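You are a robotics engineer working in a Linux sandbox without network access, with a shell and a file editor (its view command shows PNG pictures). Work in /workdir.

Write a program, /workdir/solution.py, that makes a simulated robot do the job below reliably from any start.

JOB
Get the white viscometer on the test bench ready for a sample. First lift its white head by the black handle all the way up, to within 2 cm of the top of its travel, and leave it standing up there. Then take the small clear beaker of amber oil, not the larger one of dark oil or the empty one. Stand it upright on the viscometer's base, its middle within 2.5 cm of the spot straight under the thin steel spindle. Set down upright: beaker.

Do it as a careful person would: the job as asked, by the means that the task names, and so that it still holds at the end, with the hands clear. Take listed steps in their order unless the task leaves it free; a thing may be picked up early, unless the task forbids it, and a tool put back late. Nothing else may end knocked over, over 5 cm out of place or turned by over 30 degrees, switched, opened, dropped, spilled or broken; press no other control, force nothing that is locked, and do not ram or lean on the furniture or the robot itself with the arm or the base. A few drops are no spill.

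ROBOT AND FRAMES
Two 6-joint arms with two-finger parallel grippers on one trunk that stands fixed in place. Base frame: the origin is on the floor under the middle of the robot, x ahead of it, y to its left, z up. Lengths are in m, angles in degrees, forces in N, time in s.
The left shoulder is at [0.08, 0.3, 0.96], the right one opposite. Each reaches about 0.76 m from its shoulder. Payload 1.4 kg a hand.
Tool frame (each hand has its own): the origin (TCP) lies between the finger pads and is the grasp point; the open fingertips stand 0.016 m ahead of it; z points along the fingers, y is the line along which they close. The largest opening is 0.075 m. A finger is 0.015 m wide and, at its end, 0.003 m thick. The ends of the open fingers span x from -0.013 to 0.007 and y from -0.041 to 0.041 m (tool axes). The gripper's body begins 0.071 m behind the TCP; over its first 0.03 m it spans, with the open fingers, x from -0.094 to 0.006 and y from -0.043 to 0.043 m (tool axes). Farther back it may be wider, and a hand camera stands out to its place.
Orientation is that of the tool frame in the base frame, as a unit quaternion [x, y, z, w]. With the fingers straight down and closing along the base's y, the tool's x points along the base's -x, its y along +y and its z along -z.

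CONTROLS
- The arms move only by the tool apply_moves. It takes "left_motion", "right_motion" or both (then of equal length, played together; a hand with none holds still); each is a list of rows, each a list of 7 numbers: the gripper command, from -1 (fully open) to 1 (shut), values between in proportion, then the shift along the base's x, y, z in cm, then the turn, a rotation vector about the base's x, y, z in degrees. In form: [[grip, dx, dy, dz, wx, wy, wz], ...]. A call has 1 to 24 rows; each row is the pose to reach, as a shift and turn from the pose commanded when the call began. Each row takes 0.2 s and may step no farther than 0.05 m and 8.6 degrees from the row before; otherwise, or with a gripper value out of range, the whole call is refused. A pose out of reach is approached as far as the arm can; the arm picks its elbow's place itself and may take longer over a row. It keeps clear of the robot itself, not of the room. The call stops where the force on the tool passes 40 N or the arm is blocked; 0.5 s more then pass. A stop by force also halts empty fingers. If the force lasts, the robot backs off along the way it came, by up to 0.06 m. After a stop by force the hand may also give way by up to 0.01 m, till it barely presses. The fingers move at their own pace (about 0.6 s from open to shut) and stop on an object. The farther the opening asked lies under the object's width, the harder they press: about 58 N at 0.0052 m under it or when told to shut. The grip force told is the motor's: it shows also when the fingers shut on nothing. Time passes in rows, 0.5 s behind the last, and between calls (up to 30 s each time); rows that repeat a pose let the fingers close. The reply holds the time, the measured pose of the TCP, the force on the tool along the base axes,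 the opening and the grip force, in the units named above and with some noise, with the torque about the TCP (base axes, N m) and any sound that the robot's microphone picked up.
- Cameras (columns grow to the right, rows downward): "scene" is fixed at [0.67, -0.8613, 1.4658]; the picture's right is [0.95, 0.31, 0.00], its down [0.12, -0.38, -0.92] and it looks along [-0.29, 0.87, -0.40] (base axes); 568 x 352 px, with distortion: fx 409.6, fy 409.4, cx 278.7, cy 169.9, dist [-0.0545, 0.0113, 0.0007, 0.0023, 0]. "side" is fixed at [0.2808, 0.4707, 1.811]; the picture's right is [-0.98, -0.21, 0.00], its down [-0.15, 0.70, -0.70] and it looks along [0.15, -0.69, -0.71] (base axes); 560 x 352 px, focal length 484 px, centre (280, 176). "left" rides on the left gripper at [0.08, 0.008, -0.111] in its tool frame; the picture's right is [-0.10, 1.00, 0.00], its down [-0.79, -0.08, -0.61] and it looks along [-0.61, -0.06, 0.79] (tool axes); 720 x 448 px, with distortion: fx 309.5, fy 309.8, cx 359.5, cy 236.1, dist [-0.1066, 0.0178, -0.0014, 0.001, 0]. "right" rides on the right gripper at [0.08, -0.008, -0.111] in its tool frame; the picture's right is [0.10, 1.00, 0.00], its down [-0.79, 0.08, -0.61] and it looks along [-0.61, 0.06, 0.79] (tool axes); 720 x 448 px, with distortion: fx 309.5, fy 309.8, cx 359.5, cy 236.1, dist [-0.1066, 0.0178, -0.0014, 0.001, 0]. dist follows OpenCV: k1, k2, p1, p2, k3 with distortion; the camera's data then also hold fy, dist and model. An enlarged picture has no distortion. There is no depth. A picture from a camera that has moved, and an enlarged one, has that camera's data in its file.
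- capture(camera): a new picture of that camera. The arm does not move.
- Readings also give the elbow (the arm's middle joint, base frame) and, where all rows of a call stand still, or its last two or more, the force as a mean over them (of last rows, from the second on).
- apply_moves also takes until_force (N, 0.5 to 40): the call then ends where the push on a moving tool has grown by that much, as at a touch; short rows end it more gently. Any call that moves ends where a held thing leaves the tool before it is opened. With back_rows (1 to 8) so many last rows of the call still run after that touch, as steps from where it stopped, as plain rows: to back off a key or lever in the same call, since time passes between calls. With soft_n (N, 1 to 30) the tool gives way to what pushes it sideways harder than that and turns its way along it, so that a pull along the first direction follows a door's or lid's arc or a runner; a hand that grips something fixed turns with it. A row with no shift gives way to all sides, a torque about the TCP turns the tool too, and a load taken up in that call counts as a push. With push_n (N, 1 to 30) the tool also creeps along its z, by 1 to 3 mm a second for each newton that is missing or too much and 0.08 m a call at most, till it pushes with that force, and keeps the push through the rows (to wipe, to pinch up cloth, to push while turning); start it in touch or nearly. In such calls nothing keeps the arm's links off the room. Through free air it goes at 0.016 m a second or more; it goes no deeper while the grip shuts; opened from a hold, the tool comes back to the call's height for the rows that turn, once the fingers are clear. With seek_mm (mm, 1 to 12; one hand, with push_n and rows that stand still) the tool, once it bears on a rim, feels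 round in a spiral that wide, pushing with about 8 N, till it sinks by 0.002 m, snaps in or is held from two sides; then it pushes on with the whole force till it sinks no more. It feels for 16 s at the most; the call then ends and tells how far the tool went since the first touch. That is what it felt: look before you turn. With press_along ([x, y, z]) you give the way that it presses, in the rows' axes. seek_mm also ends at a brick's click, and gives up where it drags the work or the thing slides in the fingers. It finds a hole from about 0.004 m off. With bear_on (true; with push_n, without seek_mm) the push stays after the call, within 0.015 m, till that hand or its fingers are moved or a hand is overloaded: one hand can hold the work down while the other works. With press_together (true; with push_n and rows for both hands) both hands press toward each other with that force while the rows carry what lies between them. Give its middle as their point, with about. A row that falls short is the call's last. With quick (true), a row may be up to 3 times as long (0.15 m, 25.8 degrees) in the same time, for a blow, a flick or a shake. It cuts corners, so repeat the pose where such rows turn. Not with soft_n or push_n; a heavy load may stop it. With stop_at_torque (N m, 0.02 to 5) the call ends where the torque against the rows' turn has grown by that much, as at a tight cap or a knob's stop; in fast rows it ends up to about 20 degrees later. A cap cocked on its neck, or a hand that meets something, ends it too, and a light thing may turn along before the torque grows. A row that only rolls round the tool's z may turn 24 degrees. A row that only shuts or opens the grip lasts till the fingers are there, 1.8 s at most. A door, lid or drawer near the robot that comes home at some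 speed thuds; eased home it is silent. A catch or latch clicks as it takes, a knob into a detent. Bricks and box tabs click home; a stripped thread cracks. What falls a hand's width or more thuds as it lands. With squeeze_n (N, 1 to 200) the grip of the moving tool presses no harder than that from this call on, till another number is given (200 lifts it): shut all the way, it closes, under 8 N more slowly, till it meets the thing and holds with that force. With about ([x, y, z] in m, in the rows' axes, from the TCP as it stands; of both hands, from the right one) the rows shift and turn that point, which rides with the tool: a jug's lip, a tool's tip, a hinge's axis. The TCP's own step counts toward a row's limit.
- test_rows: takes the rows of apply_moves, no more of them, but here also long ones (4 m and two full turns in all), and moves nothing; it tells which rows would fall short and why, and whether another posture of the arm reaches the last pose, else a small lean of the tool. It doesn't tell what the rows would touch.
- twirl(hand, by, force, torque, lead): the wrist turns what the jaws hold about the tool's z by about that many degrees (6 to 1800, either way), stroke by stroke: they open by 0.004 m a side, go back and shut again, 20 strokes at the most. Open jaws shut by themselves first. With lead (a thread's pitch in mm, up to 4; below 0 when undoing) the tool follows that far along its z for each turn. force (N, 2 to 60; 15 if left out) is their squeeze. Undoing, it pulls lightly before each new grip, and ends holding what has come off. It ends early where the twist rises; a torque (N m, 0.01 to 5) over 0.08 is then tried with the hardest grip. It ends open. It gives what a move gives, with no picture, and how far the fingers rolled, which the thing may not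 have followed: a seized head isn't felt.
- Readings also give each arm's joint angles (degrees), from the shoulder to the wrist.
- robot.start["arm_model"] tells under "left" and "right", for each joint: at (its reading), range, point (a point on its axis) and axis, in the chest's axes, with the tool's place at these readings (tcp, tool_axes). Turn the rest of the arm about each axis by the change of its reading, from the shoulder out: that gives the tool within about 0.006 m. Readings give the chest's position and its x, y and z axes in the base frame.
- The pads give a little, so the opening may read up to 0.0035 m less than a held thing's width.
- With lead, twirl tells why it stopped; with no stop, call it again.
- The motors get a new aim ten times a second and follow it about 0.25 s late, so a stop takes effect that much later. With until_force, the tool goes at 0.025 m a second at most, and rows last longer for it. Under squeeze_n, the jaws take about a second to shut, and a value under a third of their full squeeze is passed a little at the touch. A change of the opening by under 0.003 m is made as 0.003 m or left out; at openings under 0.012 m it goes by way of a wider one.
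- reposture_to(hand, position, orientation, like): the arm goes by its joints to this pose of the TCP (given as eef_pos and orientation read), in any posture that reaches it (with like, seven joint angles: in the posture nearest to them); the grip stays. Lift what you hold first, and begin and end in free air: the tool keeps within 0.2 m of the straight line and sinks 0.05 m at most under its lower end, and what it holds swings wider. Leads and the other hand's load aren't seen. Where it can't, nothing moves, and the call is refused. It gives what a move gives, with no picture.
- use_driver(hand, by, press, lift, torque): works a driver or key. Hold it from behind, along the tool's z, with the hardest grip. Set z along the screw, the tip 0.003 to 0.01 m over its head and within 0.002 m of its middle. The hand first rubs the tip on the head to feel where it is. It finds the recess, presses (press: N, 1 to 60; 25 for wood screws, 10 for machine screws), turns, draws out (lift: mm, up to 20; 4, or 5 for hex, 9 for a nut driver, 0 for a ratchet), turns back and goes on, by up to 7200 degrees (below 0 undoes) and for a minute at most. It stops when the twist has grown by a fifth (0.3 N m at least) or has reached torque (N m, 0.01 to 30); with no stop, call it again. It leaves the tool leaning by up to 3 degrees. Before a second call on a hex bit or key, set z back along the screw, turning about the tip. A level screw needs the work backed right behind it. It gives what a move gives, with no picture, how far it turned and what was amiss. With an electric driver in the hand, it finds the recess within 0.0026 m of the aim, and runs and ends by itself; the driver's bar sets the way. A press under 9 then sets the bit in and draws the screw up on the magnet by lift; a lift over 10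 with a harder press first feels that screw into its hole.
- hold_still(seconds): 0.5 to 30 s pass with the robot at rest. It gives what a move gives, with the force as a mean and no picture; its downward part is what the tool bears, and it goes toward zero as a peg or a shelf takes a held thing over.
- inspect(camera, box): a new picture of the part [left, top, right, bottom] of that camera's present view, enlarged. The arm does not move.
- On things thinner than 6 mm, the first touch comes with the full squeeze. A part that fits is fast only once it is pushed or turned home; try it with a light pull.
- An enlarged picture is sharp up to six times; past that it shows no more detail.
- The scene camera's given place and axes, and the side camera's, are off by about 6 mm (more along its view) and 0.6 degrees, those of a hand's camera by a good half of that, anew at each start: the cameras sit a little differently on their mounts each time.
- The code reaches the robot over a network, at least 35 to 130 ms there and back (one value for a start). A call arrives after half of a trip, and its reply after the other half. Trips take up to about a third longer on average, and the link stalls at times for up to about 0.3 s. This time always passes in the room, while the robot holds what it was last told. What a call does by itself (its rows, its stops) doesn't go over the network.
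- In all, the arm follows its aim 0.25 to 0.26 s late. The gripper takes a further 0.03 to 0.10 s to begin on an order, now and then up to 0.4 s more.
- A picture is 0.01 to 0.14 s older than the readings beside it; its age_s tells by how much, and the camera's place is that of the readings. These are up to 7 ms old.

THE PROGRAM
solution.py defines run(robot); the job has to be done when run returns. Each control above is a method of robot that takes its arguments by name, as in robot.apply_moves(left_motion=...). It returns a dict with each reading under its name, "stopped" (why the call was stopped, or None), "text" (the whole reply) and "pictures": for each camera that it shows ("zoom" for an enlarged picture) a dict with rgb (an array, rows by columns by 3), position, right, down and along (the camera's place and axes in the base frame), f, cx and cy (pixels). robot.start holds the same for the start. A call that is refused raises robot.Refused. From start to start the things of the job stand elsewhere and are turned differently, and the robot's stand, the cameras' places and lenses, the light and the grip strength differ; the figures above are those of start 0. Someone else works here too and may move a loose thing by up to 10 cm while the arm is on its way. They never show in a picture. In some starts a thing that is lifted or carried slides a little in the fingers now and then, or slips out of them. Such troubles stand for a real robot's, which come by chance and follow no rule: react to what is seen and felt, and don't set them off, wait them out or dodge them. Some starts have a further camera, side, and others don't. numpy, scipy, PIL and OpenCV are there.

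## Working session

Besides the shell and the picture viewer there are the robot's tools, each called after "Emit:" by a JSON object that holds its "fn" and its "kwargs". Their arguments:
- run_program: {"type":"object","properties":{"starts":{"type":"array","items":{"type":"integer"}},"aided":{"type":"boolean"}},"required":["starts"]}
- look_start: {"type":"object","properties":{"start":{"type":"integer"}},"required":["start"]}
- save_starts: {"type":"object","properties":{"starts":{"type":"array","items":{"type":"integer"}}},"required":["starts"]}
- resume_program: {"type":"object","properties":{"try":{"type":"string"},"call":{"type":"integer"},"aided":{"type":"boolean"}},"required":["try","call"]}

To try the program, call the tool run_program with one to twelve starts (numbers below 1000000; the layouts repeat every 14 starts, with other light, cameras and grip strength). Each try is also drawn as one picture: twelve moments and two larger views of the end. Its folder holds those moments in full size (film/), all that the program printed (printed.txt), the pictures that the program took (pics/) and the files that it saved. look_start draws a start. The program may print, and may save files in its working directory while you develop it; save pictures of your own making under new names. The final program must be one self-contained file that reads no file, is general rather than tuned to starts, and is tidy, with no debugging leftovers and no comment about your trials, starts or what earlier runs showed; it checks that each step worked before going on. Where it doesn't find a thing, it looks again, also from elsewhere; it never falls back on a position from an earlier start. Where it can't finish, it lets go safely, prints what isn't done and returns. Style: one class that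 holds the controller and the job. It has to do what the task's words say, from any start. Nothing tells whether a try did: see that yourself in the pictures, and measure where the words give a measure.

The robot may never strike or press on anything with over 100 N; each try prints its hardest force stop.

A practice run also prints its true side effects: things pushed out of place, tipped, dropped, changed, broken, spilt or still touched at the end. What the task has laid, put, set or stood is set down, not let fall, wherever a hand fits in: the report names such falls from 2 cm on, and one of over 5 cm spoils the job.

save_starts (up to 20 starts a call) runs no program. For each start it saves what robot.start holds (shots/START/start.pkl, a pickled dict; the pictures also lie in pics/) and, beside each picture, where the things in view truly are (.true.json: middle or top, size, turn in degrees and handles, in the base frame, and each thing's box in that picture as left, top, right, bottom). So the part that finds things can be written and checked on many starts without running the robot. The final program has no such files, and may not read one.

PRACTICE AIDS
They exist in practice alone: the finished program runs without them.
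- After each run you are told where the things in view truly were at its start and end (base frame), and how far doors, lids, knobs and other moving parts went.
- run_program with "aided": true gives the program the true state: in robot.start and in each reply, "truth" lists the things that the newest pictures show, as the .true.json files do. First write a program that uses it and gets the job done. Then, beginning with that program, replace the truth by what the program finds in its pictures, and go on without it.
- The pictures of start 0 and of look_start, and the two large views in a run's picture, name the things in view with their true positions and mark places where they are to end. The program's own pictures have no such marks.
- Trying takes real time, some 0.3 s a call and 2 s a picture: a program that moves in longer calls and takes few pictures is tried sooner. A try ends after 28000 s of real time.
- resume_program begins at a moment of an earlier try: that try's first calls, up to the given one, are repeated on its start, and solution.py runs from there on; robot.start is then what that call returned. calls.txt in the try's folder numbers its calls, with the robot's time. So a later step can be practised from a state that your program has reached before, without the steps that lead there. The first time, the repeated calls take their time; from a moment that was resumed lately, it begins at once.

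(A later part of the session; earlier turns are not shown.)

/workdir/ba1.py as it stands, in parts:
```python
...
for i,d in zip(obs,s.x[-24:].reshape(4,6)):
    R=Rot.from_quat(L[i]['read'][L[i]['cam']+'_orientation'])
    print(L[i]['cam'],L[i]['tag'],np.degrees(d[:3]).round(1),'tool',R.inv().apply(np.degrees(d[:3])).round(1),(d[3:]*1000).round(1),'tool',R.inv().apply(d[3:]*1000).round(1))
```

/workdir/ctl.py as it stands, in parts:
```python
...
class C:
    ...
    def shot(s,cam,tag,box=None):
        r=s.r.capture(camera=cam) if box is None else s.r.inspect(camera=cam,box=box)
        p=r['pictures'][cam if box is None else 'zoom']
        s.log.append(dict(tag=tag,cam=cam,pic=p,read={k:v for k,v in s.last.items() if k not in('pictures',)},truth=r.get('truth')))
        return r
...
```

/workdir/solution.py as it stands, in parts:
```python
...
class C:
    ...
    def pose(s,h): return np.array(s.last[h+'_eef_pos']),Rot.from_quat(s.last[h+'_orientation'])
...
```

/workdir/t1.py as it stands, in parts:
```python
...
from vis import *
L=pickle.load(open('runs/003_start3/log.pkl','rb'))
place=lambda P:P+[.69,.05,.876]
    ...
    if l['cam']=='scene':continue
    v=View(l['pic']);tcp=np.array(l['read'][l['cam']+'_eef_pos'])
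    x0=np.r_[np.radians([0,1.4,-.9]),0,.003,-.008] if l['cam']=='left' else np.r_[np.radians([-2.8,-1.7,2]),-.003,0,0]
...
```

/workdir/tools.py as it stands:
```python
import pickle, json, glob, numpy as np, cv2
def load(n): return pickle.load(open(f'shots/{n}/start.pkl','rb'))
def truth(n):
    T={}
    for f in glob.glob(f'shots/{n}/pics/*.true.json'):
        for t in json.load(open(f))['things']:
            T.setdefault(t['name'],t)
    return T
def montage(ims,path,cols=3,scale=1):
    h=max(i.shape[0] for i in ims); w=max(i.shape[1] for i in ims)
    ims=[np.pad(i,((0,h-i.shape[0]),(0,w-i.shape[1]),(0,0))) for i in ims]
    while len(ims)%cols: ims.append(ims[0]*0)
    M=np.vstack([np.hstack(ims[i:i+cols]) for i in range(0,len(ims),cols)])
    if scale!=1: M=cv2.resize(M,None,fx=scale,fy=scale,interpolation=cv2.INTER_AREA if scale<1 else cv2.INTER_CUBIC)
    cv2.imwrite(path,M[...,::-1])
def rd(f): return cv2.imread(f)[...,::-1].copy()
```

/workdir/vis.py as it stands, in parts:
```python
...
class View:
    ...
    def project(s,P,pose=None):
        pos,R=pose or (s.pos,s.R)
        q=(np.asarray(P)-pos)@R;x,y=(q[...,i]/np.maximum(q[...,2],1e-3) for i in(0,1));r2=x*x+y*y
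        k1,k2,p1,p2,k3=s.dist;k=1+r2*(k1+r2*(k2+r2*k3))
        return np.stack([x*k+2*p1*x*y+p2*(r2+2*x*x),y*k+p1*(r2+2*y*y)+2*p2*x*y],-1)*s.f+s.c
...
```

View /workdir/pics/m.png

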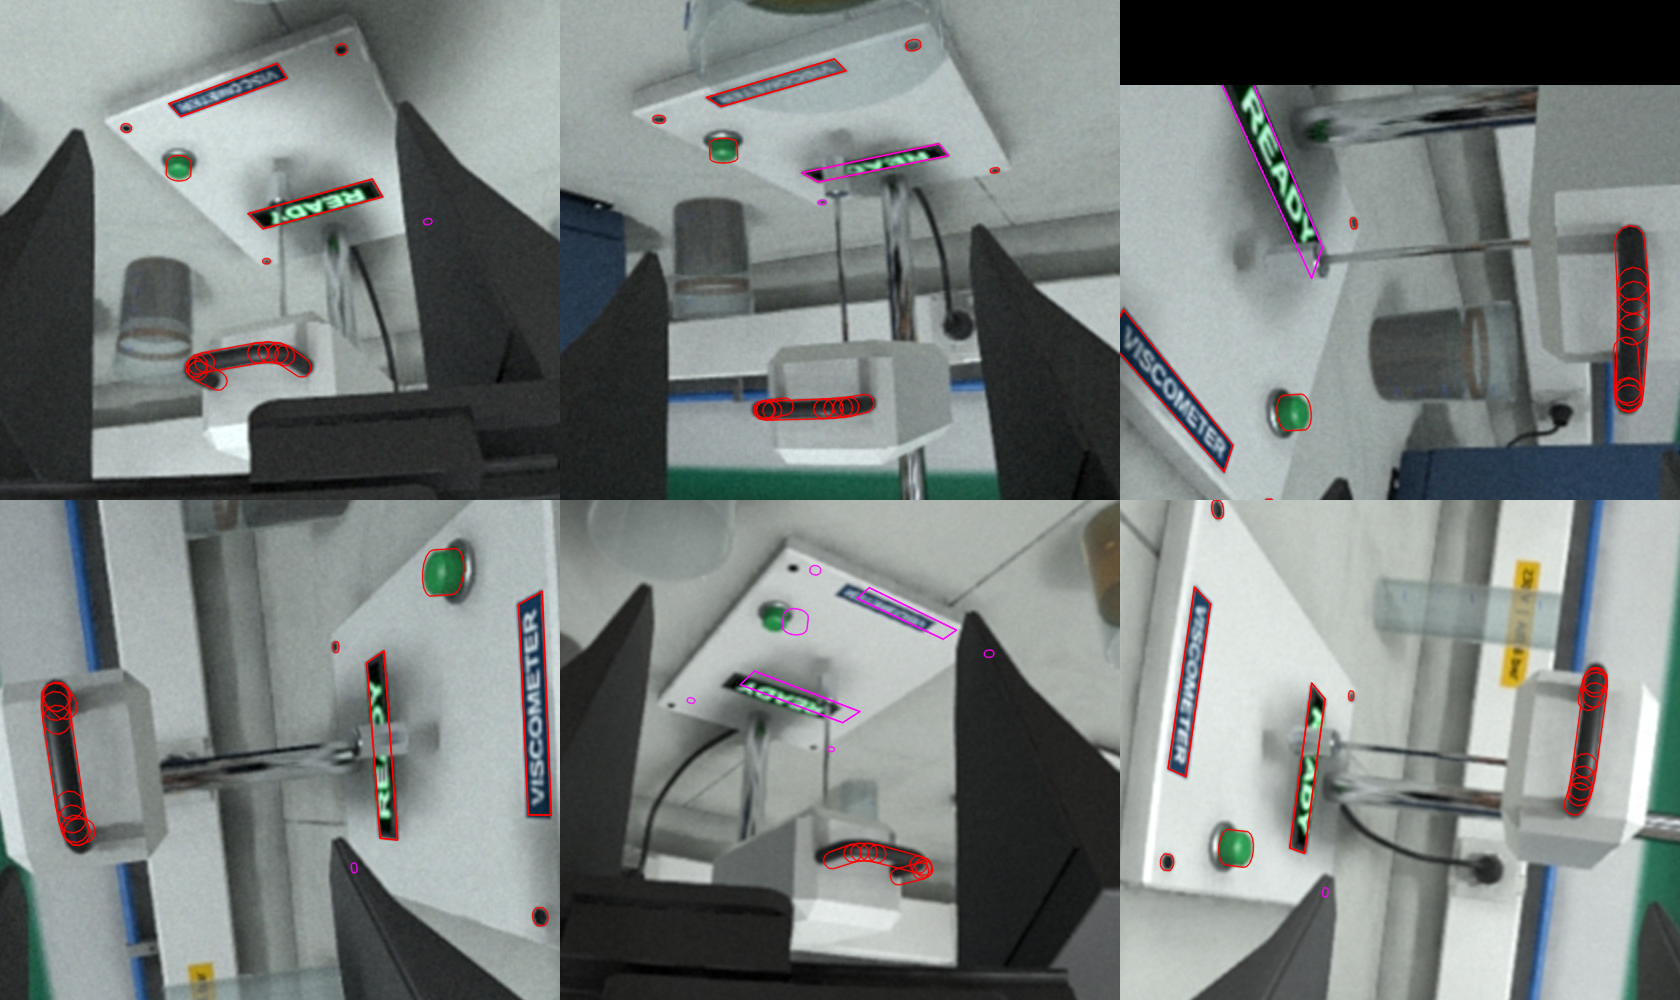

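```bash
cd /workdir; cat > t2.py <<'E'
from tools import *
from vis import *
L=pickle.load(open('runs/003_start3/log.pkl','rb'))
l=L[7];v=View(l['pic']);tcp=np.array(l['read']['left_eef_pos']);R=Rot.from_quat(l['read']['left_orientation']).as_matrix()
im=cv2.resize(v.rgb,None,fx=2,fy=2,interpolation=cv2.INTER_CUBIC);im=np.clip(im.astype(float)**.7*5.2,0,255).astype(np.uint8)
for x in np.arange(-.14,.101,.02):
    for z in np.arange(-.24,.021,.02):
        u=(v.project(tcp+R@[x,0,z])*2).astype(int);cv2.circle(im,tuple(u),2,(255,0,0),-1)
        if abs(x)<1e-6 or abs(z)<1e-6: cv2.putText(im,'%d'%round((x+z)*100),tuple(u+3),0,.4,(255,255,0),1)
ims=[im]
c=[]
for n in (3,7,11):
  s=load(n)
  for h in('left','right'):
    v=View(s['pictures'][h]);tcp=np.array(s[h+'_eef_pos']);R=Rot.from_quat(s[h+'_orientation']).as_matrix()
    im=cv2.resize(v.rgb[170:260,245:475],None,fx=2.45,fy=2.45,interpolation=cv2.INTER_CUBIC);im=np.clip(im.astype(float)**.7*5.2,0,255).astype(np.uint8)
    for sg in(1,-1):
        for P in([.007,sg*.0375,.016],[0,sg*.0375,.016],[-.007,sg*.0375,.016],[0,sg*.0375,0],[-.013,sg*.0375,0]):
            u=((v.project(tcp+R@P)-[245,170]+.5)*2.45).astype(int);cv2.circle(im,tuple(u),2,(255,0,0),-1)
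    c.append(im)
ims.append(np.vstack([np.hstack(c[i:i+2]) for i in(0,2,4)]))
montage(ims,'pics/m.png',1)
E
python t2.py
```

```text
(no output)
```

View /workdir/pics/m.png

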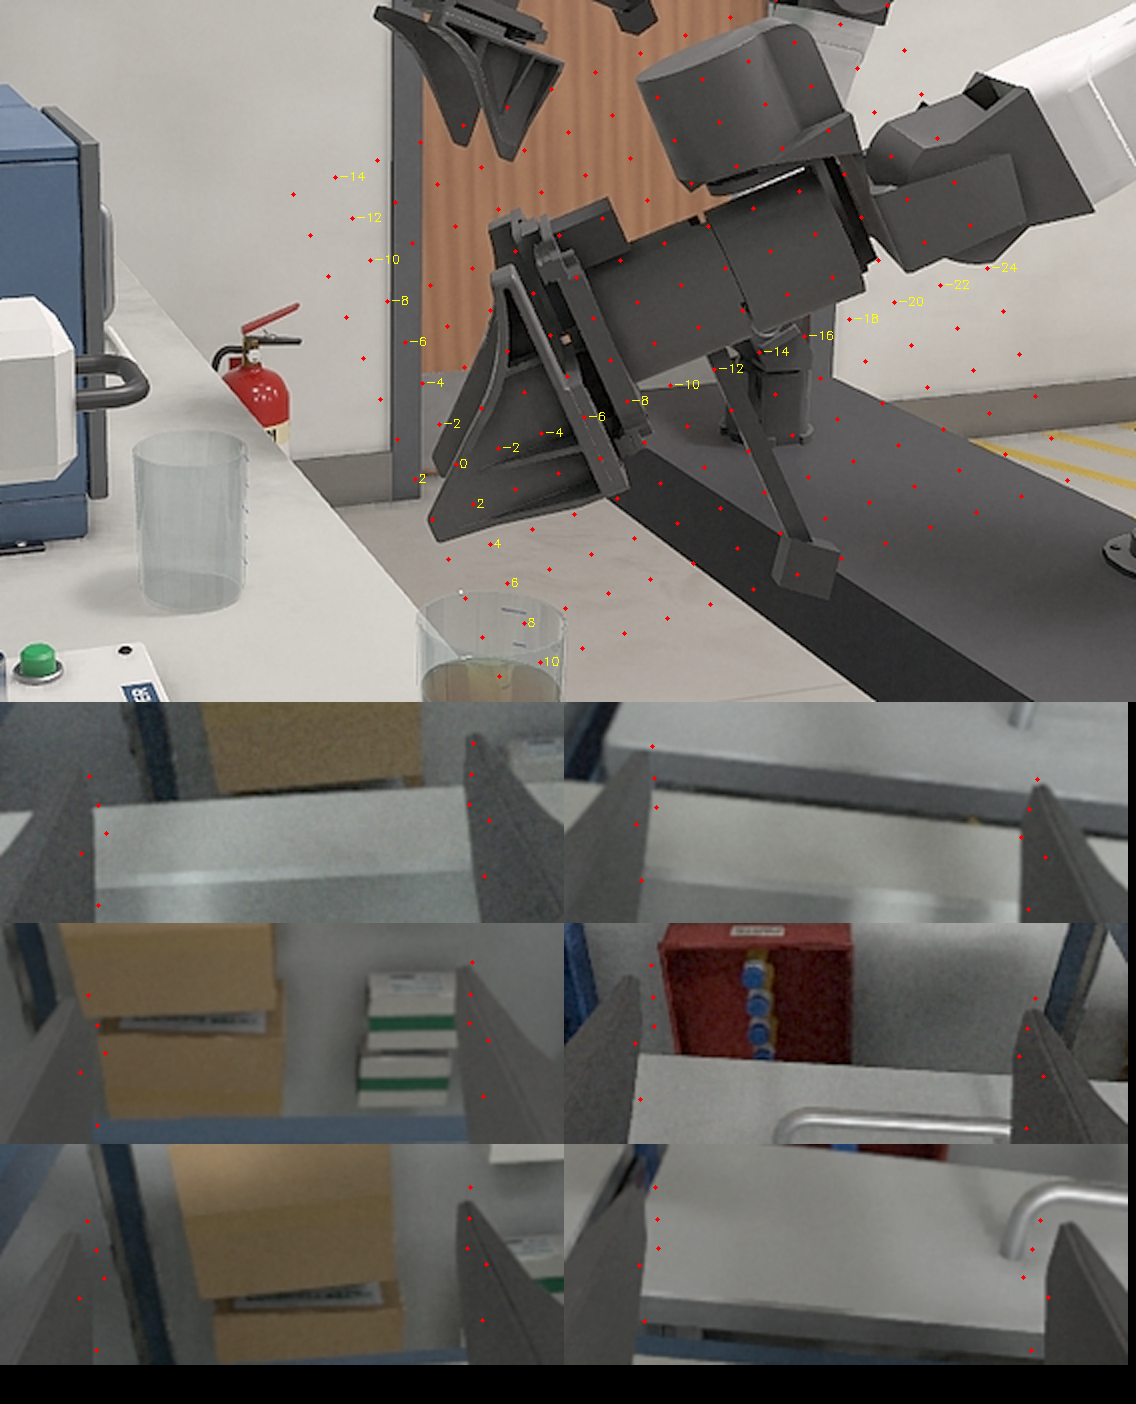

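```bash
cd /workdir; cat > job.py <<'E'
"""Raise the viscometer's head by its handle, then stand the beaker of amber oil under the spindle."""

from types import SimpleNamespace

import cv2
import numpy as np
from scipy.optimize import least_squares
from scipy.spatial.transform import Rotation

HANDS = ("left", "right")
SIDE = {"left": 1, "right": -1}
JOINTS = [0, 1, 3, 4, 5, 6]
UP = np.array([0.0, 0.0, 1.0])

BENCH_HEIGHT = 0.86
PLATE_HEIGHT = 0.016
HANDLE = np.array([-0.072, 0.0, 0.174])
TRAVEL = 0.105
OPENING = 0.075
CARRY_TILT = 70
GRIP_HEIGHT = 0.064


def ring(x, y, heights, radius, count=24):
    angles = np.linspace(0, 2 * np.pi, count, endpoint=False)
    return np.array([[x + radius * np.cos(a), y + radius * np.sin(a), z] for z in heights for a in angles])


def turn(vector):
    return cv2.Rodrigues(np.array(vector, float))[0]


def turn_between(start, end):
    return Rotation.from_matrix(end @ start.T).as_rotvec()


def heading(azimuth):
    return np.array([np.cos(azimuth), np.sin(azimuth), 0.0])


def tool_axes(azimuth, tilt, roll=0):
    return Rotation.from_euler("ZYZ", [azimuth, np.radians(180 - tilt), np.radians(roll)]).as_matrix()


def mark(colour, parts, anchor, surround=None):
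    return SimpleNamespace(colour=colour, parts=parts, anchor=np.array(anchor, float), surround=surround)


def plate_marks():
    def strip(near, far, half, z):
        return np.array([[x, y, z] for x in (near, far) for y in (-half, half)])

    marks = [mark("green", [ring(-0.03, -0.065, (0.005, 0.0135), 0.0085)], (-0.03, -0.065, 0.009),
                  ring(-0.03, -0.065, (0, 0.018), 0.016))]
    for side in (1, -1):
        for x in (-0.078, 0.148):
            y = side * 0.078
            marks.append(mark("dark", [ring(x, y, (0, 0.002), 0.0035)], (x, y, 0.001), ring(x, y, (0, 0.002), 0.008)))
        marks.append(mark("dark", [strip(-0.0845, -0.070, 0.039, 0)], (-0.077, side * 0.035, 0),
                          ring(-0.077, side * 0.035, (0,), 0.013)))
        marks.append(mark("dark", [strip(0.061, 0.0895, 0.054, 0.0015)], (0.075, side * 0.048, 0),
                          ring(0.075, side * 0.048, (0,), 0.02)))
    return marks


def handle_mark(lift):
    ball = np.vstack([ring(0, 0, (0.005 * np.sin(e),), 0.005 * np.cos(e), 12) for e in np.radians(range(-90, 91, 30))])
    half = [(0.032, 0.025)] + [(0.01 - 0.01 * np.sin(a), 0.015 + 0.01 * np.cos(a)) for a in np.radians([0, 30, 60, 90])]
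    middle = HANDLE + lift * UP
    path = middle + np.array([(x, y, 0) for x, y in half] + [(x, -y, 0) for x, y in half[::-1]])
    return mark("dark", [np.vstack([a + ball, b + ball]) for a, b in zip(path, path[1:])], middle)


def finger_marks(width):
    marks = []
    for side in (1, -1):
        y = side * width / 2
        shape = [(x, y + side * out, z) for z, xs, thick in ((0.016, (0.006, 0.0), 0.002), (-0.006, (0.006, -0.018), 0.011))
                 for x in xs for out in (0, thick)]
        marks.append(mark("dark", [np.array(shape)], (0.003, y, 0.012), ring(0.002, y, (0.006, 0.016), 0.008)))
    return marks


def make_view(picture):
    image = picture["rgb"].astype(np.float32) + 4
    light = image.mean(axis=2)
    grey = (np.ptp(image, axis=2) < 0.25 * light) & (light >= np.median(light)) & (image.max(axis=2) < 250)
    image /= np.median(image[grey] / light[grey, None], axis=0) * np.median(light[grey])
    red, green, blue = cv2.GaussianBlur(image, (0, 0), 0.8).transpose(2, 0, 1)
    maps = {"dark": -cv2.morphologyEx(image[..., 0], cv2.MORPH_OPEN, np.ones((3, 3))),
            "green": green - np.maximum(red, blue)}
    axes = Rotation.from_matrix(np.array([picture[k] for k in ("right", "down", "along")]).T).as_matrix()
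    return SimpleNamespace(
        image=image, maps=maps, size=np.array(light.shape[::-1]), position=np.array(picture["position"], float), axes=axes,
        focal=np.array([picture["f"], picture.get("fy", picture["f"])]),
        centre=np.array([picture["cx"], picture["cy"]]) - 0.5,
        distortion=np.array(picture.get("dist", np.zeros(5)), float))


def project(view, pose, points):
    local = (np.asarray(points) - pose[0]) @ pose[1]
    x, y = (local[..., i] / np.maximum(local[..., 2], 0.01) for i in (0, 1))
    k1, k2, p1, p2, k3 = view.distortion
    r2 = x * x + y * y
    gain = 1 + r2 * (k1 + r2 * (k2 + r2 * k3))
    bent = [x * gain + 2 * p1 * x * y + p2 * (r2 + 2 * x * x), y * gain + 2 * p2 * x * y + p1 * (r2 + 2 * y * y)]
    return np.stack(bent, axis=-1) * view.focal + view.centre


def paint(outlines, corner, size):
    canvas = np.zeros(size[::-1] * 4, np.uint8)
    for outline in outlines:
        points = np.clip((outline - corner + 0.5) * 4 - 0.5, -1e4, 1e4) * 16
        cv2.fillConvexPoly(canvas, cv2.convexHull(points.round().astype(np.int32)), 255, shift=4)
    return cv2.resize(canvas, tuple(size), interpolation=cv2.INTER_AREA).astype(np.float32) / 255


def match_mark(view, landmark, to_pixels, reach):
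    anchor = to_pixels(landmark.anchor)
    if np.any(anchor < 3) or np.any(anchor > view.size - 4):
        return None
    outlines = [to_pixels(part) for part in landmark.parts]
    area = outlines if landmark.surround is None else [to_pixels(landmark.surround)]
    low = np.maximum(np.floor(np.vstack(area).min(axis=0)).astype(int) - 4, 0)
    high = np.minimum(np.ceil(np.vstack(area).max(axis=0)).astype(int) + 5, view.size)
    margin = 7 if landmark.surround is None else 3
    mask = cv2.dilate((paint(area, low, high - low) > 0).astype(np.float32), np.ones((margin, margin)))
    template = cv2.GaussianBlur(paint(outlines, low, high - low), (0, 0), 0.8)
    if template[mask > 0].std() < 0.02:
        return None
    padded = np.pad(view.maps[landmark.colour], reach, mode="edge")
    window = padded[low[1]:high[1] + 2 * reach, low[0]:high[0] + 2 * reach]
    score = np.nan_to_num(cv2.matchTemplate(window, template, cv2.TM_CCOEFF_NORMED, mask=mask), posinf=0, neginf=0)
    row, column = np.unravel_index(score.argmax(), score.shape)
    if score[row, column] < 0.7 or min(row, column) == 0 or max(row, column) == 2 * reach:
        return None
    peaks = (score[row, column - 1:column + 2], score[row - 1:row + 2, column])
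    return anchor + [column - reach, row - reach] + np.array([(a - c) / (2 * (a - 2 * b + c) - 1e-9) for a, b, c in peaks])


class ViscometerJob:
    def __init__(self, robot):
        self.robot = robot
        self.reading = robot.start
        self.model = robot.start["arm_model"]
        self.chest = np.array(robot.start["chest position"])
        self.grip = {hand: -1.0 for hand in HANDS}
        self.lift = 0.0
        self.plate_marks = plate_marks()
        spreads = {"place": [0.2, 0.2, 0.015, 0.5]}
        for camera in robot.start["pictures"]:
            spreads[camera + " mount"] = [0.006] * 3 + [0.004] * 3 if camera in HANDS else [0.01] * 3 + [0.008] * 3
        for hand in HANDS:
            spreads[hand + " joints"] = np.radians([0.8, 0.8, 1.0, 2.5, 2.5, 3.0])
        ends = np.cumsum([len(spread) for spread in spreads.values()])
        self.slot = {name: np.arange(end - len(spread), end) for (name, spread), end in zip(spreads.items(), ends)}
        self.state = np.zeros(ends[-1])
        self.state[2] = BENCH_HEIGHT + PLATE_HEIGHT
        self.covariance = np.diag(np.concatenate(list(spreads.values())) ** 2)

    # Kinematics

    def chain(self, hand, angles):
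        model = self.model[hand]
        rotation, shift, axes, points = np.eye(3), self.chest, [], []
        for joint, angle in zip(JOINTS, angles):
            axis, point = np.array(model["axis"][joint]), np.array(model["point"][joint])
            axes.append(rotation @ axis)
            points.append(rotation @ point + shift)
            rotation = rotation @ turn(axis * (angle - np.radians(model["at"][joint])))
            shift = points[-1] - rotation @ point
        position = rotation @ model["tcp"] + shift
        jacobian = np.hstack([axes, np.cross(axes, position - np.array(points))]).T
        return position, rotation @ np.array(model["tool_axes"]).T, jacobian

    def solve_arm(self, hand, position, axes):
        low, high = np.radians(np.array(self.model[hand]["range"])[JOINTS]).T + [[0.03], [-0.03]]
        low[2] = np.radians(28)
        angles = np.radians([-SIDE[hand] * self.model[hand]["axis"][0][2] * 20, 20, 90, 0, 90, 0])
        for _ in range(40):
            at, facing, jacobian = self.chain(hand, angles)
            miss = np.r_[turn_between(facing, axes), position - at]
            if np.abs(miss).max() < 1e-4:
                break
            step = np.linalg.solve(jacobian.T @ jacobian + 1e-4 * np.eye(6), jacobian.T @ miss)
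            angles = np.clip(angles + step / max(1, np.abs(step).max() / 0.4), low, high)
        return jacobian, np.abs(miss).max() < 1e-3

    def root(self, hand):
        return self.chest + self.model[hand]["point"][0]

    def bearing(self, hand, point):
        offset = point - self.root(hand)
        return np.arctan2(offset[1], offset[0])

    def read_pose(self, hand):
        return np.array(self.reading[hand + "_eef_pos"]), Rotation.from_quat(self.reading[hand + "_orientation"]).as_matrix()

    def read_jacobian(self, hand):
        return self.chain(hand, np.radians(self.reading[hand + "_joint angles"])[JOINTS])[2]

    def true_pose(self, hand):
        position, axes = self.read_pose(hand)
        error = self.read_jacobian(hand) @ self.state[self.slot[hand + " joints"]]
        return position + error[3:], turn(error[:3]) @ axes

    def pose_to_read(self, hand, position, axes):
        error = self.solve_arm(hand, position, axes)[0] @ self.state[self.slot[hand + " joints"]]
        return position - error[3:], turn(-error[:3]) @ axes

    # Motion

    def shift(self, hand, offset, rotation=np.zeros(3), step=0.03, **options):
        count = int(np.ceil(max(np.linalg.norm(offset) / step, np.degrees(np.linalg.norm(rotation)) / 7, 1)))
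        row = np.r_[np.multiply(offset, 100), np.degrees(rotation)] / count
        for done in range(0, count, 24):
            rows = [[self.grip[hand], *map(float, row * (i + 1))] for i in range(min(24, count - done))]
            self.reading = self.robot.apply_moves(**{hand + "_motion": rows}, **options)
            if self.reading["stopped"]:
                return False
        return True

    def move(self, hand, position, axes, tolerance=0.012, step=0.03):
        position, axes = self.pose_to_read(hand, position, axes)
        for attempt in range(4):
            at, facing = self.read_pose(hand)
            offset, rotation = position - at, turn_between(facing, axes)
            if np.linalg.norm(offset) < tolerance and np.linalg.norm(rotation) < 5 * tolerance:
                break
            if not self.shift(hand, offset * (0.8 if attempt else 1), rotation * (0.8 if attempt else 1), step):
                return False
        return True

    def set_grip(self, hand, width, **options):
        self.grip[hand] = float(1 - 2 * width / OPENING)
        self.reading = self.robot.apply_moves(**{hand + "_motion": [[self.grip[hand], 0, 0, 0, 0, 0, 0]] * 2}, **options)
        return self.reading[hand + "_gripper_width"]

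    # Calibration

    def look(self, camera):
        view = make_view(self.robot.capture(camera=camera)["pictures"][camera])
        view.camera = camera
        if camera in HANDS:
            view.tool, view.jacobian = self.read_pose(camera), self.read_jacobian(camera)
            view.width = self.reading[camera + "_gripper_width"]
            joints = self.slot[camera + " joints"]
            self.covariance[joints, joints] += np.radians([0.1, 0.1, 0.15, 0.3, 0.3, 0.3]) ** 2
        return view

    def mounted_pose(self, view, state):
        mount = state[self.slot[view.camera + " mount"]]
        return view.position + view.axes @ mount[3:], view.axes @ turn(mount[:3])

    def camera_pose(self, view, state):
        position, axes = self.mounted_pose(view, state)
        if view.camera not in HANDS:
            return position, axes
        error = view.jacobian @ state[self.slot[view.camera + " joints"]]
        rotation = turn(error[:3])
        return view.tool[0] + error[3:] + rotation @ (position - view.tool[0]), rotation @ axes

    def on_viscometer(self, points, state=None):
        state = self.state if state is None else state
        return np.asarray(points) @ turn(state[3] * UP).T + state[:3]

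    def viscometer_pixels(self, view, state, points):
        return project(view, self.camera_pose(view, state), self.on_viscometer(points, state))

    def finger_pixels(self, view, state, points):
        return project(view, self.mounted_pose(view, state), points @ view.tool[1].T + view.tool[0])

    def fit_state(self, predict, pixels, noise):
        root = np.linalg.cholesky(self.covariance)

        def misfit(scaled):
            miss = (predict(self.state + root @ scaled) - pixels).ravel() / noise
            return np.r_[miss / (1 + (miss / 2) ** 2) ** 0.25, scaled]

        fit = least_squares(misfit, np.zeros(len(root)), method="lm", max_nfev=600, xtol=1e-4, ftol=1e-4)
        state = self.state + root @ fit.x
        return SimpleNamespace(state=state, covariance=root @ np.linalg.inv(fit.jac.T @ fit.jac) @ root.T,
                               surprise=np.linalg.norm(fit.x),
                               hits=int(np.sum(np.linalg.norm(predict(state) - pixels, axis=1) < 2.5 * noise)))

    def track(self, view, marks, to_pixels, state, reaches, least):
        for reach in reaches:
            found = [(m.anchor, match_mark(view, m, lambda p: to_pixels(view, state, p), reach)) for m in marks]
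            found = [pair for pair in found if pair[1] is not None]
            if len(found) < min(least, 3):
                return None
            anchors, pixels = map(np.array, zip(*found))
            fit = self.fit_state(lambda s: to_pixels(view, s, anchors), pixels, 0.8)
            state = fit.state
        return fit if fit.hits >= least else None

    def accept(self, fit):
        if fit is not None:
            self.state, self.covariance = fit.state, fit.covariance
        return fit is not None

    def calibrate_fingers(self, view):
        return self.accept(self.track(view, finger_marks(view.width), self.finger_pixels, self.state, (24, 4), 2))

    def track_viscometer(self, view, state=None):
        marks = self.plate_marks + ([] if self.lift is None else [handle_mark(self.lift)])
        return self.track(view, marks, self.viscometer_pixels, self.state if state is None else state, (10, 5, 3), 5)
E
cat > rec.py <<'E'


import pickle
class Rec:
    def __init__(s,r): s.r=r;s.start=r.start;s.Refused=r.Refused;s.log=[('start',{},r.start)];s.tag=''
    def __getattr__(s,k):
        f=getattr(s.r,k)
        def g(**kw):
            o=f(**kw);s.log.append((k,dict(kw,tag=s.tag),o))
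            if o.get('stopped') or 'out of reach' in o.get('text',''): print('  !',len(s.log)-1,o['stopped'],[l for l in o['text'].split('\n') if 'reach' in l])
            return o
        return g
    def save(s): pickle.dump(s.log,open('log.pkl','wb'))
E
cat > exp1.py <<'E'
def run(robot):
    T={t['name']:t for t in robot.start['truth']}
    R=Rec(robot);J=ViscometerJob(R)
    sp=np.array(T['viscometer pad']['top']);bk=np.array(T['fresh oil beaker']['centre']);bk[2]=.86
    J.state[:3]=sp;J.covariance[:4,:4]=np.eye(4)*1e-8
    def st(h,t):
        p,a=J.true_pose(h);print(len(R.log)-1,t,p.round(4),'F',J.reading[h+'_force'],'w',J.reading[h+'_gripper_width'],'q',J.reading[h+'_joint angles'])
    def see(h,t):
        R.tag=t;v=J.look(h);ok=J.calibrate_fingers(v)
        fit=J.track_viscometer(v)
        if fit is None:
            px=match_mark(v,J.plate_marks[0],lambda p:J.viscometer_pixels(v,J.state,p),35)
            if px is not None: fit=J.track_viscometer(v,J.fit_state(lambda s:J.viscometer_pixels(v,s,J.plate_marks[0].anchor[None]),px[None],1).state)
        J.accept(fit)
        print(len(R.log)-1,'see',t,ok,fit and (fit.hits,round(fit.surprise,1)),np.degrees(J.state[J.slot[h+' joints']]).round(1),(J.state[J.slot[h+' mount']][3:]*1000).round(1))
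    try:
        for h in HANDS:
            p,a=J.read_pose(h)
            if p[2]<1: J.move(h,p+[-.02,0,.11],tool_axes(0,5))
            J.move(h,np.array([.30,SIDE[h]*.17,1.10]),tool_axes(-SIDE[h]*.5,20))
        for h in HANDS: see(h,'survey')
        h=min(HANDS,key=lambda h:np.linalg.norm((sp-J.root(h))[:2]));o=[x for x in HANDS if x!=h][0]
        J.move(o,np.array([.26,SIDE[o]*.33,1.10]),tool_axes(0,20))
        az=J.bearing(h,sp);J.move(h,sp-.24*heading(az)+.19*UP,tool_axes(az,30));see(h,'look')
        hd=J.on_viscometer(HANDLE);az=J.bearing(h,hd)*.6;A=tool_axes(az,85,-90*SIDE[h]);u=A[:,2]
        print([J.solve_arm(h,hd+z*UP,A)[1] for z in(0,.105,.13)])
        J.move(h,hd-.13*u+.03*UP,A);see(h,'h13')
        J.set_grip(h,.055)
        J.move(h,hd-.06*u,A,.004);see(h,'h6');st(h,'pre')
        J.move(h,hd+.002*u,A,.003,.015);see(h,'h0');st(h,'in')
        J.set_grip(h,0,squeeze_n=45);st(h,'shut')
        z0=J.read_pose(h)[0][2];tot=0
        for d in [.02]*5+[.01]*6:
            ok=J.shift(h,d*UP,step=.008);tot+=d;st(h,'lift %.3f %.3f'%(tot,J.read_pose(h)[0][2]-z0))
            if not ok:break
        J.lift=.105;see(h,'top');R.capture(camera='scene')
        J.shift(h,-(tot-(J.read_pose(h)[0][2]-z0))*.7*UP,step=.008);st(h,'relax')
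        J.set_grip(h,.055);st(h,'open')
        J.move(h,hd+.105*UP-.08*u,A,.01,.02);J.set_grip(h,.075);see(h,'back8')
        J.move(h,hd+.06*UP-.14*u,A);see(h,'back14')
        az=J.bearing(h,bk);u=heading(az)
        J.move(h,bk-.13*u+.2*UP,tool_axes(az,30));see(h,'b13')
        A=tool_axes(az,CARRY_TILT)
        for d,z in((.13,.12),(.10,.075),(.06,.068)):
            J.move(h,bk-d*u+z*UP,A,.004);see(h,'b%.2f'%d);st(h,'pre')
        J.move(h,bk-.002*u+GRIP_HEIGHT*UP,A,.002,.012);see(h,'b0');st(h,'in')
        J.set_grip(h,0,squeeze_n=25);st(h,'shut');see(h,'held')
        J.move(h,bk+(GRIP_HEIGHT+.028)*UP,A,.003,.012);st(h,'up');see(h,'up')
        for x in(-.085,-.005):
            p=J.on_viscometer([x,0,GRIP_HEIGHT+.012]);A=tool_axes(J.bearing(h,p),CARRY_TILT)
            J.move(h,p,A,.003,.015);st(h,'carry');see(h,'c%.3f'%x)
        R.capture(camera='scene')
        for i in range(5): J.shift(h,-.005*UP);st(h,'down')
        see(h,'down')
        J.set_grip(h,.075);st(h,'open')
        J.move(h,p-.012*UP-.08*A[:,2],A,.01,.015);see(h,'out')
        az=J.bearing(h,sp);J.move(h,sp-.24*heading(az)+.19*UP,tool_axes(az,30));see(h,'end')
    finally: R.save()
E
cat job.py rec.py exp1.py > solution.py; python -c "
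from solution import *
from tools import *
import time
class R: start=load(3)
J=ViscometerJob(R)
for h in HANDS:
    print(J.chain(h,np.radians(R.start[h+'_joint angles'])[JOINTS])[0],J.read_pose(h)[0])
L=pickle.load(open('runs/003_start3/log.pkl','rb'))
for l in L[3::2]:
    h=l['cam']
    if h in HANDS: print((J.chain(h,np.radians(l['read'][h+'_joint angles'])[JOINTS])[0]-l['read'][h+'_eef_pos']).round(4))
t=time.time();print(J.solve_arm('left',np.array([.69,.05,.95]),tool_axes(-.37,70))[1],time.time()-t)
"
```

```text
[0.39777376 0.29775574 0.88536369] [0.3979 0.2974 0.8854]
[ 0.39665361 -0.29946611  0.88473363] [ 0.3967 -0.2997  0.8847]
[-0.      0.0005 -0.0002]
[ 0.     -0.0001  0.0006]
[0.0003 0.0007 0.0005]
[ 0.     -0.0003 -0.0005]
[0.0002 0.0004 0.0006]
[-0.0002  0.0004  0.0003]
True 0.0018601417541503906
```

Emit:
{"fn": "run_program", "kwargs": {"starts": [3], "aided": true}}

```text
start 3: the program ran to its end; ended at 78 s after 77 calls; force stops 1, the hardest at 40 N; side effects: none; picture: runs/004_start3/film.png
truly, at the start (base frame, m): viscometer head middle [0.723, 0.05, 1.05], slid to 0.105 (shut 0.0, open 0.105); fresh oil beaker middle [0.474, 0.14, 0.905], turned -41.0 degrees; viscometer pad top [0.69, 0.05, 0.876], turned 90.0 degrees; particle counter door middle [0.591, -0.328, 1.004], turned to 0.0 degrees (shut 0.0, open 110.0); empty beaker middle [0.553, -0.13, 0.905], turned -90.0 degrees; pressure switch middle [0.515, -0.188, 0.668], turned 149.0 degrees; pressure switch middle [0.516, -0.124, 0.668], turned 167.0 degrees; aluminium test block middle [0.503, -0.504, 0.676], turned -93.0 degrees; switches drawer middle [0.63, -0.155, 0.682], slid to 0.0 (shut 0.0, open 0.384); stirring rod middle [0.5, -0.65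, 0.864], turned -90.0 degrees; viscometer spindle middle [0.69, 0.05, 0.919], turned to 0.0 degrees (shut 0.0, open 360.0); viscometer button middle [0.66, -0.015, 0.884], slid to -0.0 (shut 0.0, open 0.005); sipper probe middle [0.69, -0.325, 1.17], slid to 0.0 (shut 0.0, open 0.155); bench scale middle [0.79, 0.45, 0.869], turned -90.0 degrees; gauge blocks drawer middle [0.63, -0.605, 0.682], slid to 0.0 (shut 0.0, open 0.384)
truly, at the end (base frame, m): viscometer head middle [0.723, 0.05, 1.05], slid to 0.105 (shut 0.0, open 0.105); fresh oil beaker middle [0.65, 0.039, 0.921], turned -46.0 degrees; viscometer pad top [0.69, 0.05, 0.876], turned 90.0 degrees; viscometer spindle middle [0.69, 0.05, 0.919], turned to 0.0 degrees (shut 0.0, open 360.0); viscometer button middle [0.66, -0.015, 0.884], slid to -0.0 (shut 0.0, open 0.005); empty beaker middle [0.553, -0.13, 0.905], turned -90.0 degrees; particle counter door middle [0.591, -0.328, 1.004], turned to 0.0 degrees (shut 0.0, open 110.0); particle counter button middle [0.591, -0.512, 0.97], slid to -0.0 (shut 0.0, open 0.005); bench scale tare button middle [0.704, 0.395, 0.879], slid to -0.0 (shut 0.0, open 0.002); sipper probe middle [0.69, -0.325, 1.17], slid to 0.0 (shut 0.0, open 0.155)
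truly, parts that move: viscometer head slides from 0 (shut) to 105 (open) mm: 105 at the start, 97.8 to 105 on the way, 105 at the end; particle counter door turns from 0 (shut) to 110 (open) degrees: 0 at the start, 0 to 0 on the way, 0 at the end; switches drawer slides from 0 (shut) to 384 (open) mm: 0 at the start, 0 to 0 on the way, 0 at the end; viscometer spindle turns from 0 (shut) to 360 (open) degrees: 0 at the start, 0 to 0 on the way, 0 at the end; viscometer button slides from 0 (shut) to 5 (open) mm: -0 at the start, -0 to -0 on the way, -0 at the end; sipper probe slides from 0 (shut) to 155 (open) mm: 0 at the start, 0 to 0 on the way, 0 at the end; gauge blocks drawer slides from 0 (shut) to 384 (open) mm: 0 at the start, 0 to 0 on the way, 0 at the end; bench scale tare button slides from 0 (shut) to 2 (open) mm: -0 at the start, -0 to -0 on the way, -0 at the end
1.7)) [-0.9  0.1  0.4  0.1 -1.3 -0.1] [ 0.8  1.7 -0.2]
42 see b0.13 False (5, np.float64(1.2)) [-0.9  0.2  0.5  0.2 -1.5 -0.1] [ 0.8  1.6 -0.2]
42 pre [0.3536 0.1848 0.9807] F [4.1, -0.9, 3.5] w 0.0746 q [22.4, -36.9, 0.0, 154.8, -8.2, 91.8, -0.1]
44 see b0.10 False None [-0.9  0.2  0.5  0.2 -1.5 -0.1] [ 0.8  1.6 -0.2]
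44 pre [0.3809 0.1772 0.9369] F [0.0, -2.1, 3.7] w 0.0746 q [21.8, -20.4, 0.0, 160.1, -31.4, 91.4, -0.2]
47 see b0.06 True None [-0.9  0.3  0.4  0.2 -1.5 -0.1] [ 0.8  1.8 -0.5]
47 pre [0.4183 0.1613 0.9264] F [-2.3, 0.5, -0.9] w 0.0746 q [21.9, -7.1, 0.0, 152.8, -36.3, 91.3, 0.2]
50 see b0 False None [-0.9  0.3  0.4  0.2 -1.5 -0.1] [ 0.8  1.8 -0.5]
50 in [0.4726 0.1412 0.925 ] F [-3.4, 0.3, -1.1] w 0.0746 q [21.9, 5.9, 0.0, 140.8, -37.8, 91.4, 0.1]
51 shut [0.4727 0.1411 0.9252] F [-3.9, 1.5, 0.7] w 0.0661 q [21.9, 5.9, 0.0, 140.8, -37.8, 91.4, 0.1]
52 see held False None [-0.9  0.3  0.4  0.2 -1.5 -0.1] [ 0.8  1.8 -0.5]
56 up [0.4744 0.1396 0.9532] F [1.2, -1.0, -4.2] w 0.0661 q [22.0, 1.6, 0.0, 137.0, -29.5, 91.4, 0.2]
57 see up False None [-0.9  0.3  0.4  0.2 -1.5 -0.1] [ 0.8  1.8 -0.5]
59 carry [0.6052 0.0502 0.9535] F [-4.4, 2.7, -0.3] w 0.0661 q [25.4, 31.8, 0.0, 96.6, -19.7, 91.3, 0.2]
60 see c-0.085 False None [-0.9  0.3  0.4  0.2 -1.5 -0.1] [ 0.8  1.8 -0.5]
  ! 61 stopped in row 5 (left hand): the force on the tool passed its limit at 40 N (the readings are from after the stop); the commanded pose is now the measured one []
61 carry [0.6387 0.0466 0.9515] F [-0.6, -0.3, 0.0] w 0.0661 q [24.5, 38.6, 0.0, 85.3, -14.6, 91.3, 0.1]
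62 see c-0.005 False None [-0.9  0.3  0.4  0.2 -1.5 -0.1] [ 0.8  1.8 -0.5]
64 down [0.6388 0.0467 0.9507] F [-1.7, -0.3, 2.8] w 0.0661 q [24.4, 38.7, 0.0, 85.4, -14.7, 91.3, 0.1]
65 down [0.6387 0.0471 0.9493] F [-2.2, 0.8, 2.3] w 0.0661 q [24.4, 38.7, 0.0, 85.9, -15.5, 91.3, 0.0]
66 down [0.6391 0.0466 0.9485] F [-2.0, 0.1, 2.4] w 0.0661 q [24.5, 38.8, 0.0, 86.3, -16.6, 91.3, 0.0]
67 down [0.6402 0.0455 0.9483] F [-3.7, 1.1, 2.8] w 0.0661 q [24.5, 39.0, 0.0, 86.7, -17.8, 91.4, 0.0]
68 down [0.6413 0.0453 0.9483] F [-4.1, 1.3, 4.0] w 0.0661 q [24.5, 39.2, 0.0, 87.0, -19.2, 91.4, 0.0]
69 see down False None [-0.9  0.3  0.4  0.2 -1.5 -0.1] [ 0.8  1.8 -0.5]
70 open [0.6411 0.0447 0.9498] F [-2.3, 1.0, -0.1] w 0.075 q [24.6, 39.1, 0.0, 87.0, -19.1, 91.4, 0.0]
74 see out False None [-0.9  0.3  0.4  0.2 -1.5 -0.1] [ 0.8  1.8 -0.5]
77 see end False (7, np.float64(0.5)) [-0.7  0.2  0.4  0.  -1.5 -0.2] [ 0.8  1.9 -0.5]
```

```bash
cd /workdir; head -36 runs/004_start3/printed.txt | cut -c1-220
```

```text
5 see survey False (6, np.float64(0.6)) [-0.2  0.2  0.1  0.4 -0.5  1.1] [0.6 0.6 0.6]
6 see survey True (8, np.float64(1.1)) [ 0.6 -0.1 -0.1 -0.  -0.9 -2.1] [ 1.1 -0.2 -2. ]
9 see look True (9, np.float64(1.0)) [ 0.   0.2 -0.2  0.7 -0.3  0.6] [ 1.3  1.2 -0.1]
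[np.True_, np.True_, np.True_]
11 see h13 False (7, np.float64(3.1)) [-0.6 -0.1  0.5  0.7 -0.9 -0.4] [0.8 1.2 0.4]
15 see h6 False (8, np.float64(1.5)) [-0.6 -0.   0.6  0.7 -1.3 -0.3] [1.  1.4 0.5]
15 pre [0.56   0.0626 1.055 ] F [-5.4, 1.5, 1.5] w 0.0551 q [24.2, 17.0, 0.0, 119.1, -42.2, 100.3, 91.0]
19 see h0 False (7, np.float64(1.2)) [-0.7  0.   0.7  0.5 -1.3  0.1] [1.1 1.5 0.5]
19 in [0.6212 0.0499 1.0489] F [-1.8, 0.5, -0.1] w 0.0551 q [22.7, 29.1, 0.0, 102.5, -37.6, 98.9, 91.1]
20 shut [0.621  0.05   1.0485] F [-1.4, -1.0, 0.8] w 0.009 q [22.6, 29.1, 0.0, 102.5, -37.5, 98.5, 91.4]
21 lift 0.020 0.001 [0.6211 0.0497 1.0496] F [-5.3, 2.9, -5.4] w 0.009 q [22.5, 28.4, 0.0, 101.2, -33.3, 98.3, 92.2]
22 lift 0.040 0.002 [0.6212 0.0489 1.05  ] F [-0.6, 0.7, -7.0] w 0.009 q [22.5, 27.7, 0.0, 99.4, -28.0, 98.1, 93.0]
23 lift 0.060 0.002 [0.6213 0.0488 1.0508] F [-1.2, 0.5, -9.9] w 0.0092 q [22.5, 27.2, 0.0, 97.1, -22.3, 97.8, 93.9]
24 lift 0.080 0.002 [0.6216 0.0487 1.0511] F [-0.4, 0.6, -10.9] w 0.0092 q [22.4, 27.0, 0.0, 94.5, -16.5, 97.3, 94.6]
25 lift 0.100 0.003 [0.6215 0.0485 1.052 ] F [-0.9, 0.9, -13.0] w 0.0095 q [22.3, 26.9, 0.0, 91.6, -10.6, 96.9, 95.2]
26 lift 0.110 0.006 [0.6214 0.0483 1.0549] F [-3.0, 0.8, -14.2] w 0.0095 q [22.3, 26.9, 0.0, 89.9, -7.7, 96.9, 95.4]
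  ! 27 stopped in row 2 (left hand): the arm was blocked (hand on something outside); the commanded pose is now the measured one []
27 lift 0.120 0.006 [0.6212 0.0479 1.0546] F [1.8, -0.5, -1.5] w 0.0095 q [22.2, 27.1, 0.0, 88.2, -4.4, 96.3, 96.5]
28 see top False (8, np.float64(1.3)) [-0.8  0.   0.6  0.6 -1.1 -0.1] [1.1 1.5 0.5]
30 relax [0.6231 0.0498 1.0439] F [-14.8, 6.6, 8.7] w 0.0092 q [22.1, 28.1, 0.0, 97.2, -23.0, 96.5, 94.4]
31 open [0.624  0.0476 1.0229] F [-8.5, 3.2, 5.5] w 0.0546 q [22.2, 29.9, 0.0, 97.3, -22.6, 96.3, 95.1]
36 see back8 False (6, np.float64(0.5)) [-0.8  0.   0.6  0.6 -1.2  0. ] [1.1 1.5 0.4]
38 see back14 False (8, np.float64(0.6)) [-0.8 -0.   0.7  0.6 -1.2 -0.1] [1.2 1.5 0.5]
40 see b13 True (8, np.float64(1.7)) [-0.9  0.1  0.4  0.1 -1.3 -0.1] [ 0.8  1.7 -0.2]
42 see b0.13 False (5, np.float64(1.2)) [-0.9  0.2  0.5  0.2 -1.5 -0.1] [ 0.8  1.6 -0.2]
42 pre [0.3536 0.1848 0.9807] F [4.1, -0.9, 3.5] w 0.0746 q [22.4, -36.9, 0.0, 154.8, -8.2, 91.8, -0.1]
44 see b0.10 False None [-0.9  0.2  0.5  0.2 -1.5 -0.1] [ 0.8  1.6 -0.2]
44 pre [0.3809 0.1772 0.9369] F [0.0, -2.1, 3.7] w 0.0746 q [21.8, -20.4, 0.0, 160.1, -31.4, 91.4, -0.2]
47 see b0.06 True None [-0.9  0.3  0.4  0.2 -1.5 -0.1] [ 0.8  1.8 -0.5]
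47 pre [0.4183 0.1613 0.9264] F [-2.3, 0.5, -0.9] w 0.0746 q [21.9, -7.1, 0.0, 152.8, -36.3, 91.3, 0.2]
50 see b0 False None [-0.9  0.3  0.4  0.2 -1.5 -0.1] [ 0.8  1.8 -0.5]
50 in [0.4726 0.1412 0.925 ] F [-3.4, 0.3, -1.1] w 0.0746 q [21.9, 5.9, 0.0, 140.8, -37.8, 91.4, 0.1]
51 shut [0.4727 0.1411 0.9252] F [-3.9, 1.5, 0.7] w 0.0661 q [21.9, 5.9, 0.0, 140.8, -37.8, 91.4, 0.1]
52 see held False None [-0.9  0.3  0.4  0.2 -1.5 -0.1] [ 0.8  1.8 -0.5]
56 up [0.4744 0.1396 0.9532] F [1.2, -1.0, -4.2] w 0.0661 q [22.0, 1.6, 0.0, 137.0, -29.5, 91.4, 0.2]
57 see up False None [-0.9  0.3  0.4  0.2 -1.5 -0.1] [ 0.8  1.8 -0.5]
```

View /workdir/runs/004_start3/film.png

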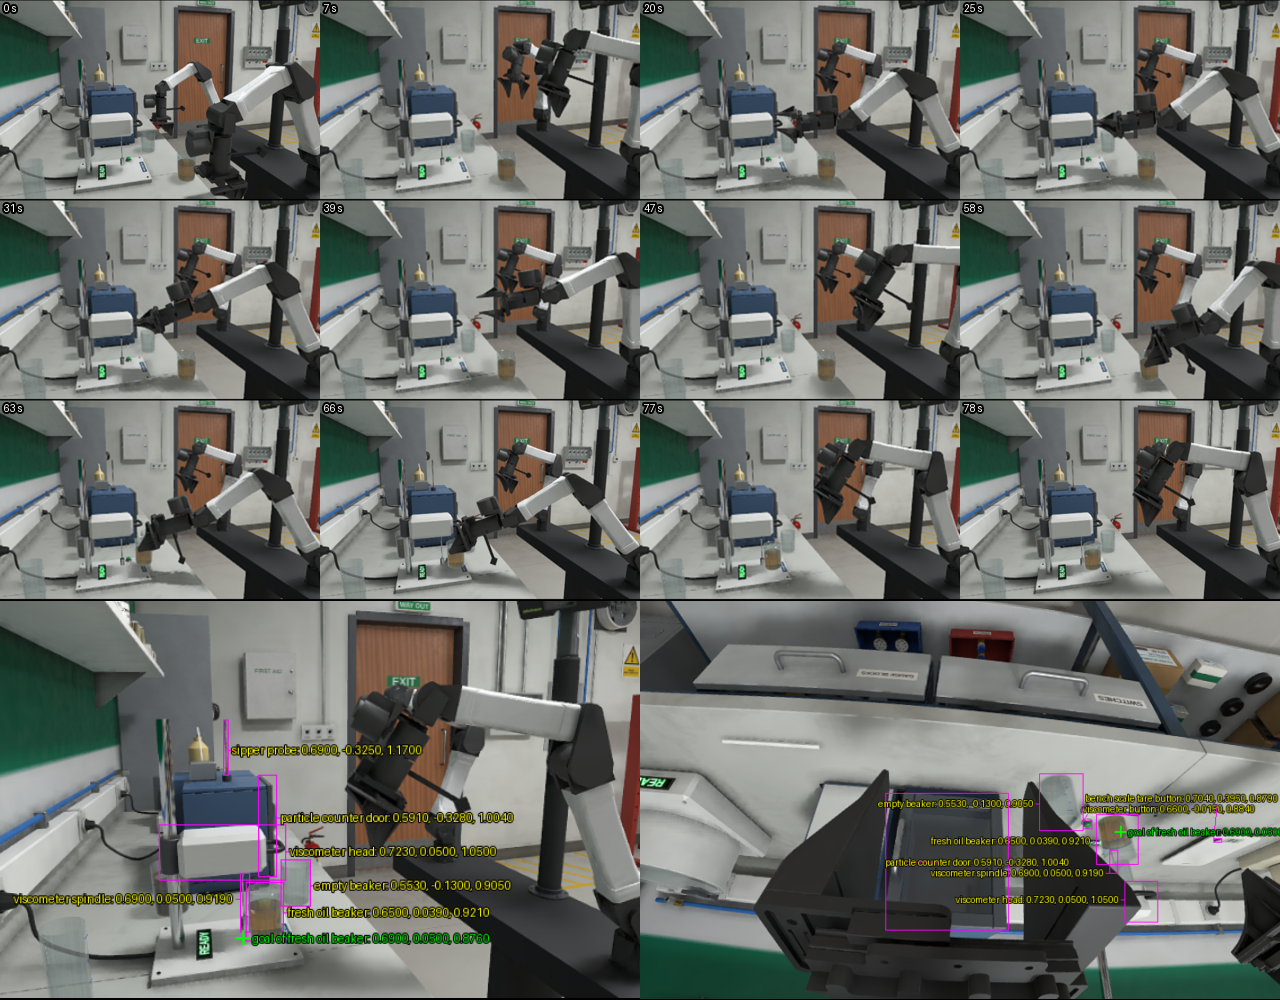

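```bash
cd /workdir; sed -n 18,30p runs/004_start3/calls.txt | cut -c1-200; cat > solution.py <<'E'
import numpy as np
from scipy.spatial.transform import Rotation
def run(robot):
    def st(r,t):
        z=Rotation.from_quat(r['left_orientation']).as_matrix()[:,2]
        print(t,r['time'],r['left_eef_pos'],'el %.1f'%np.degrees(np.arcsin(z[2])),r['left_force'],r['left_gripper_width'],r['stopped'],[l for l in r['text'].split('\n') if not l.startswith(('left_','right','time','chest','left joints'))])
    st(robot.start,'start')
    for i in range(5):
        r=robot.apply_moves(left_motion=[[1,0,0,0,0,0,0]]*20,push_n=22,press_along=[0,0,1]);st(r,'push')
E
```

```text
18 21.5 s apply_moves
19 21.6 s capture
20 24.1 s apply_moves
21 25.4 s apply_moves
22 26.5 s apply_moves
23 27.7 s apply_moves
24 28.8 s apply_moves
25 30.0 s apply_moves
26 31.0 s apply_moves
27 32.4 s apply_moves
28 32.5 s capture
29 32.7 s capture
30 35.3 s apply_moves
```

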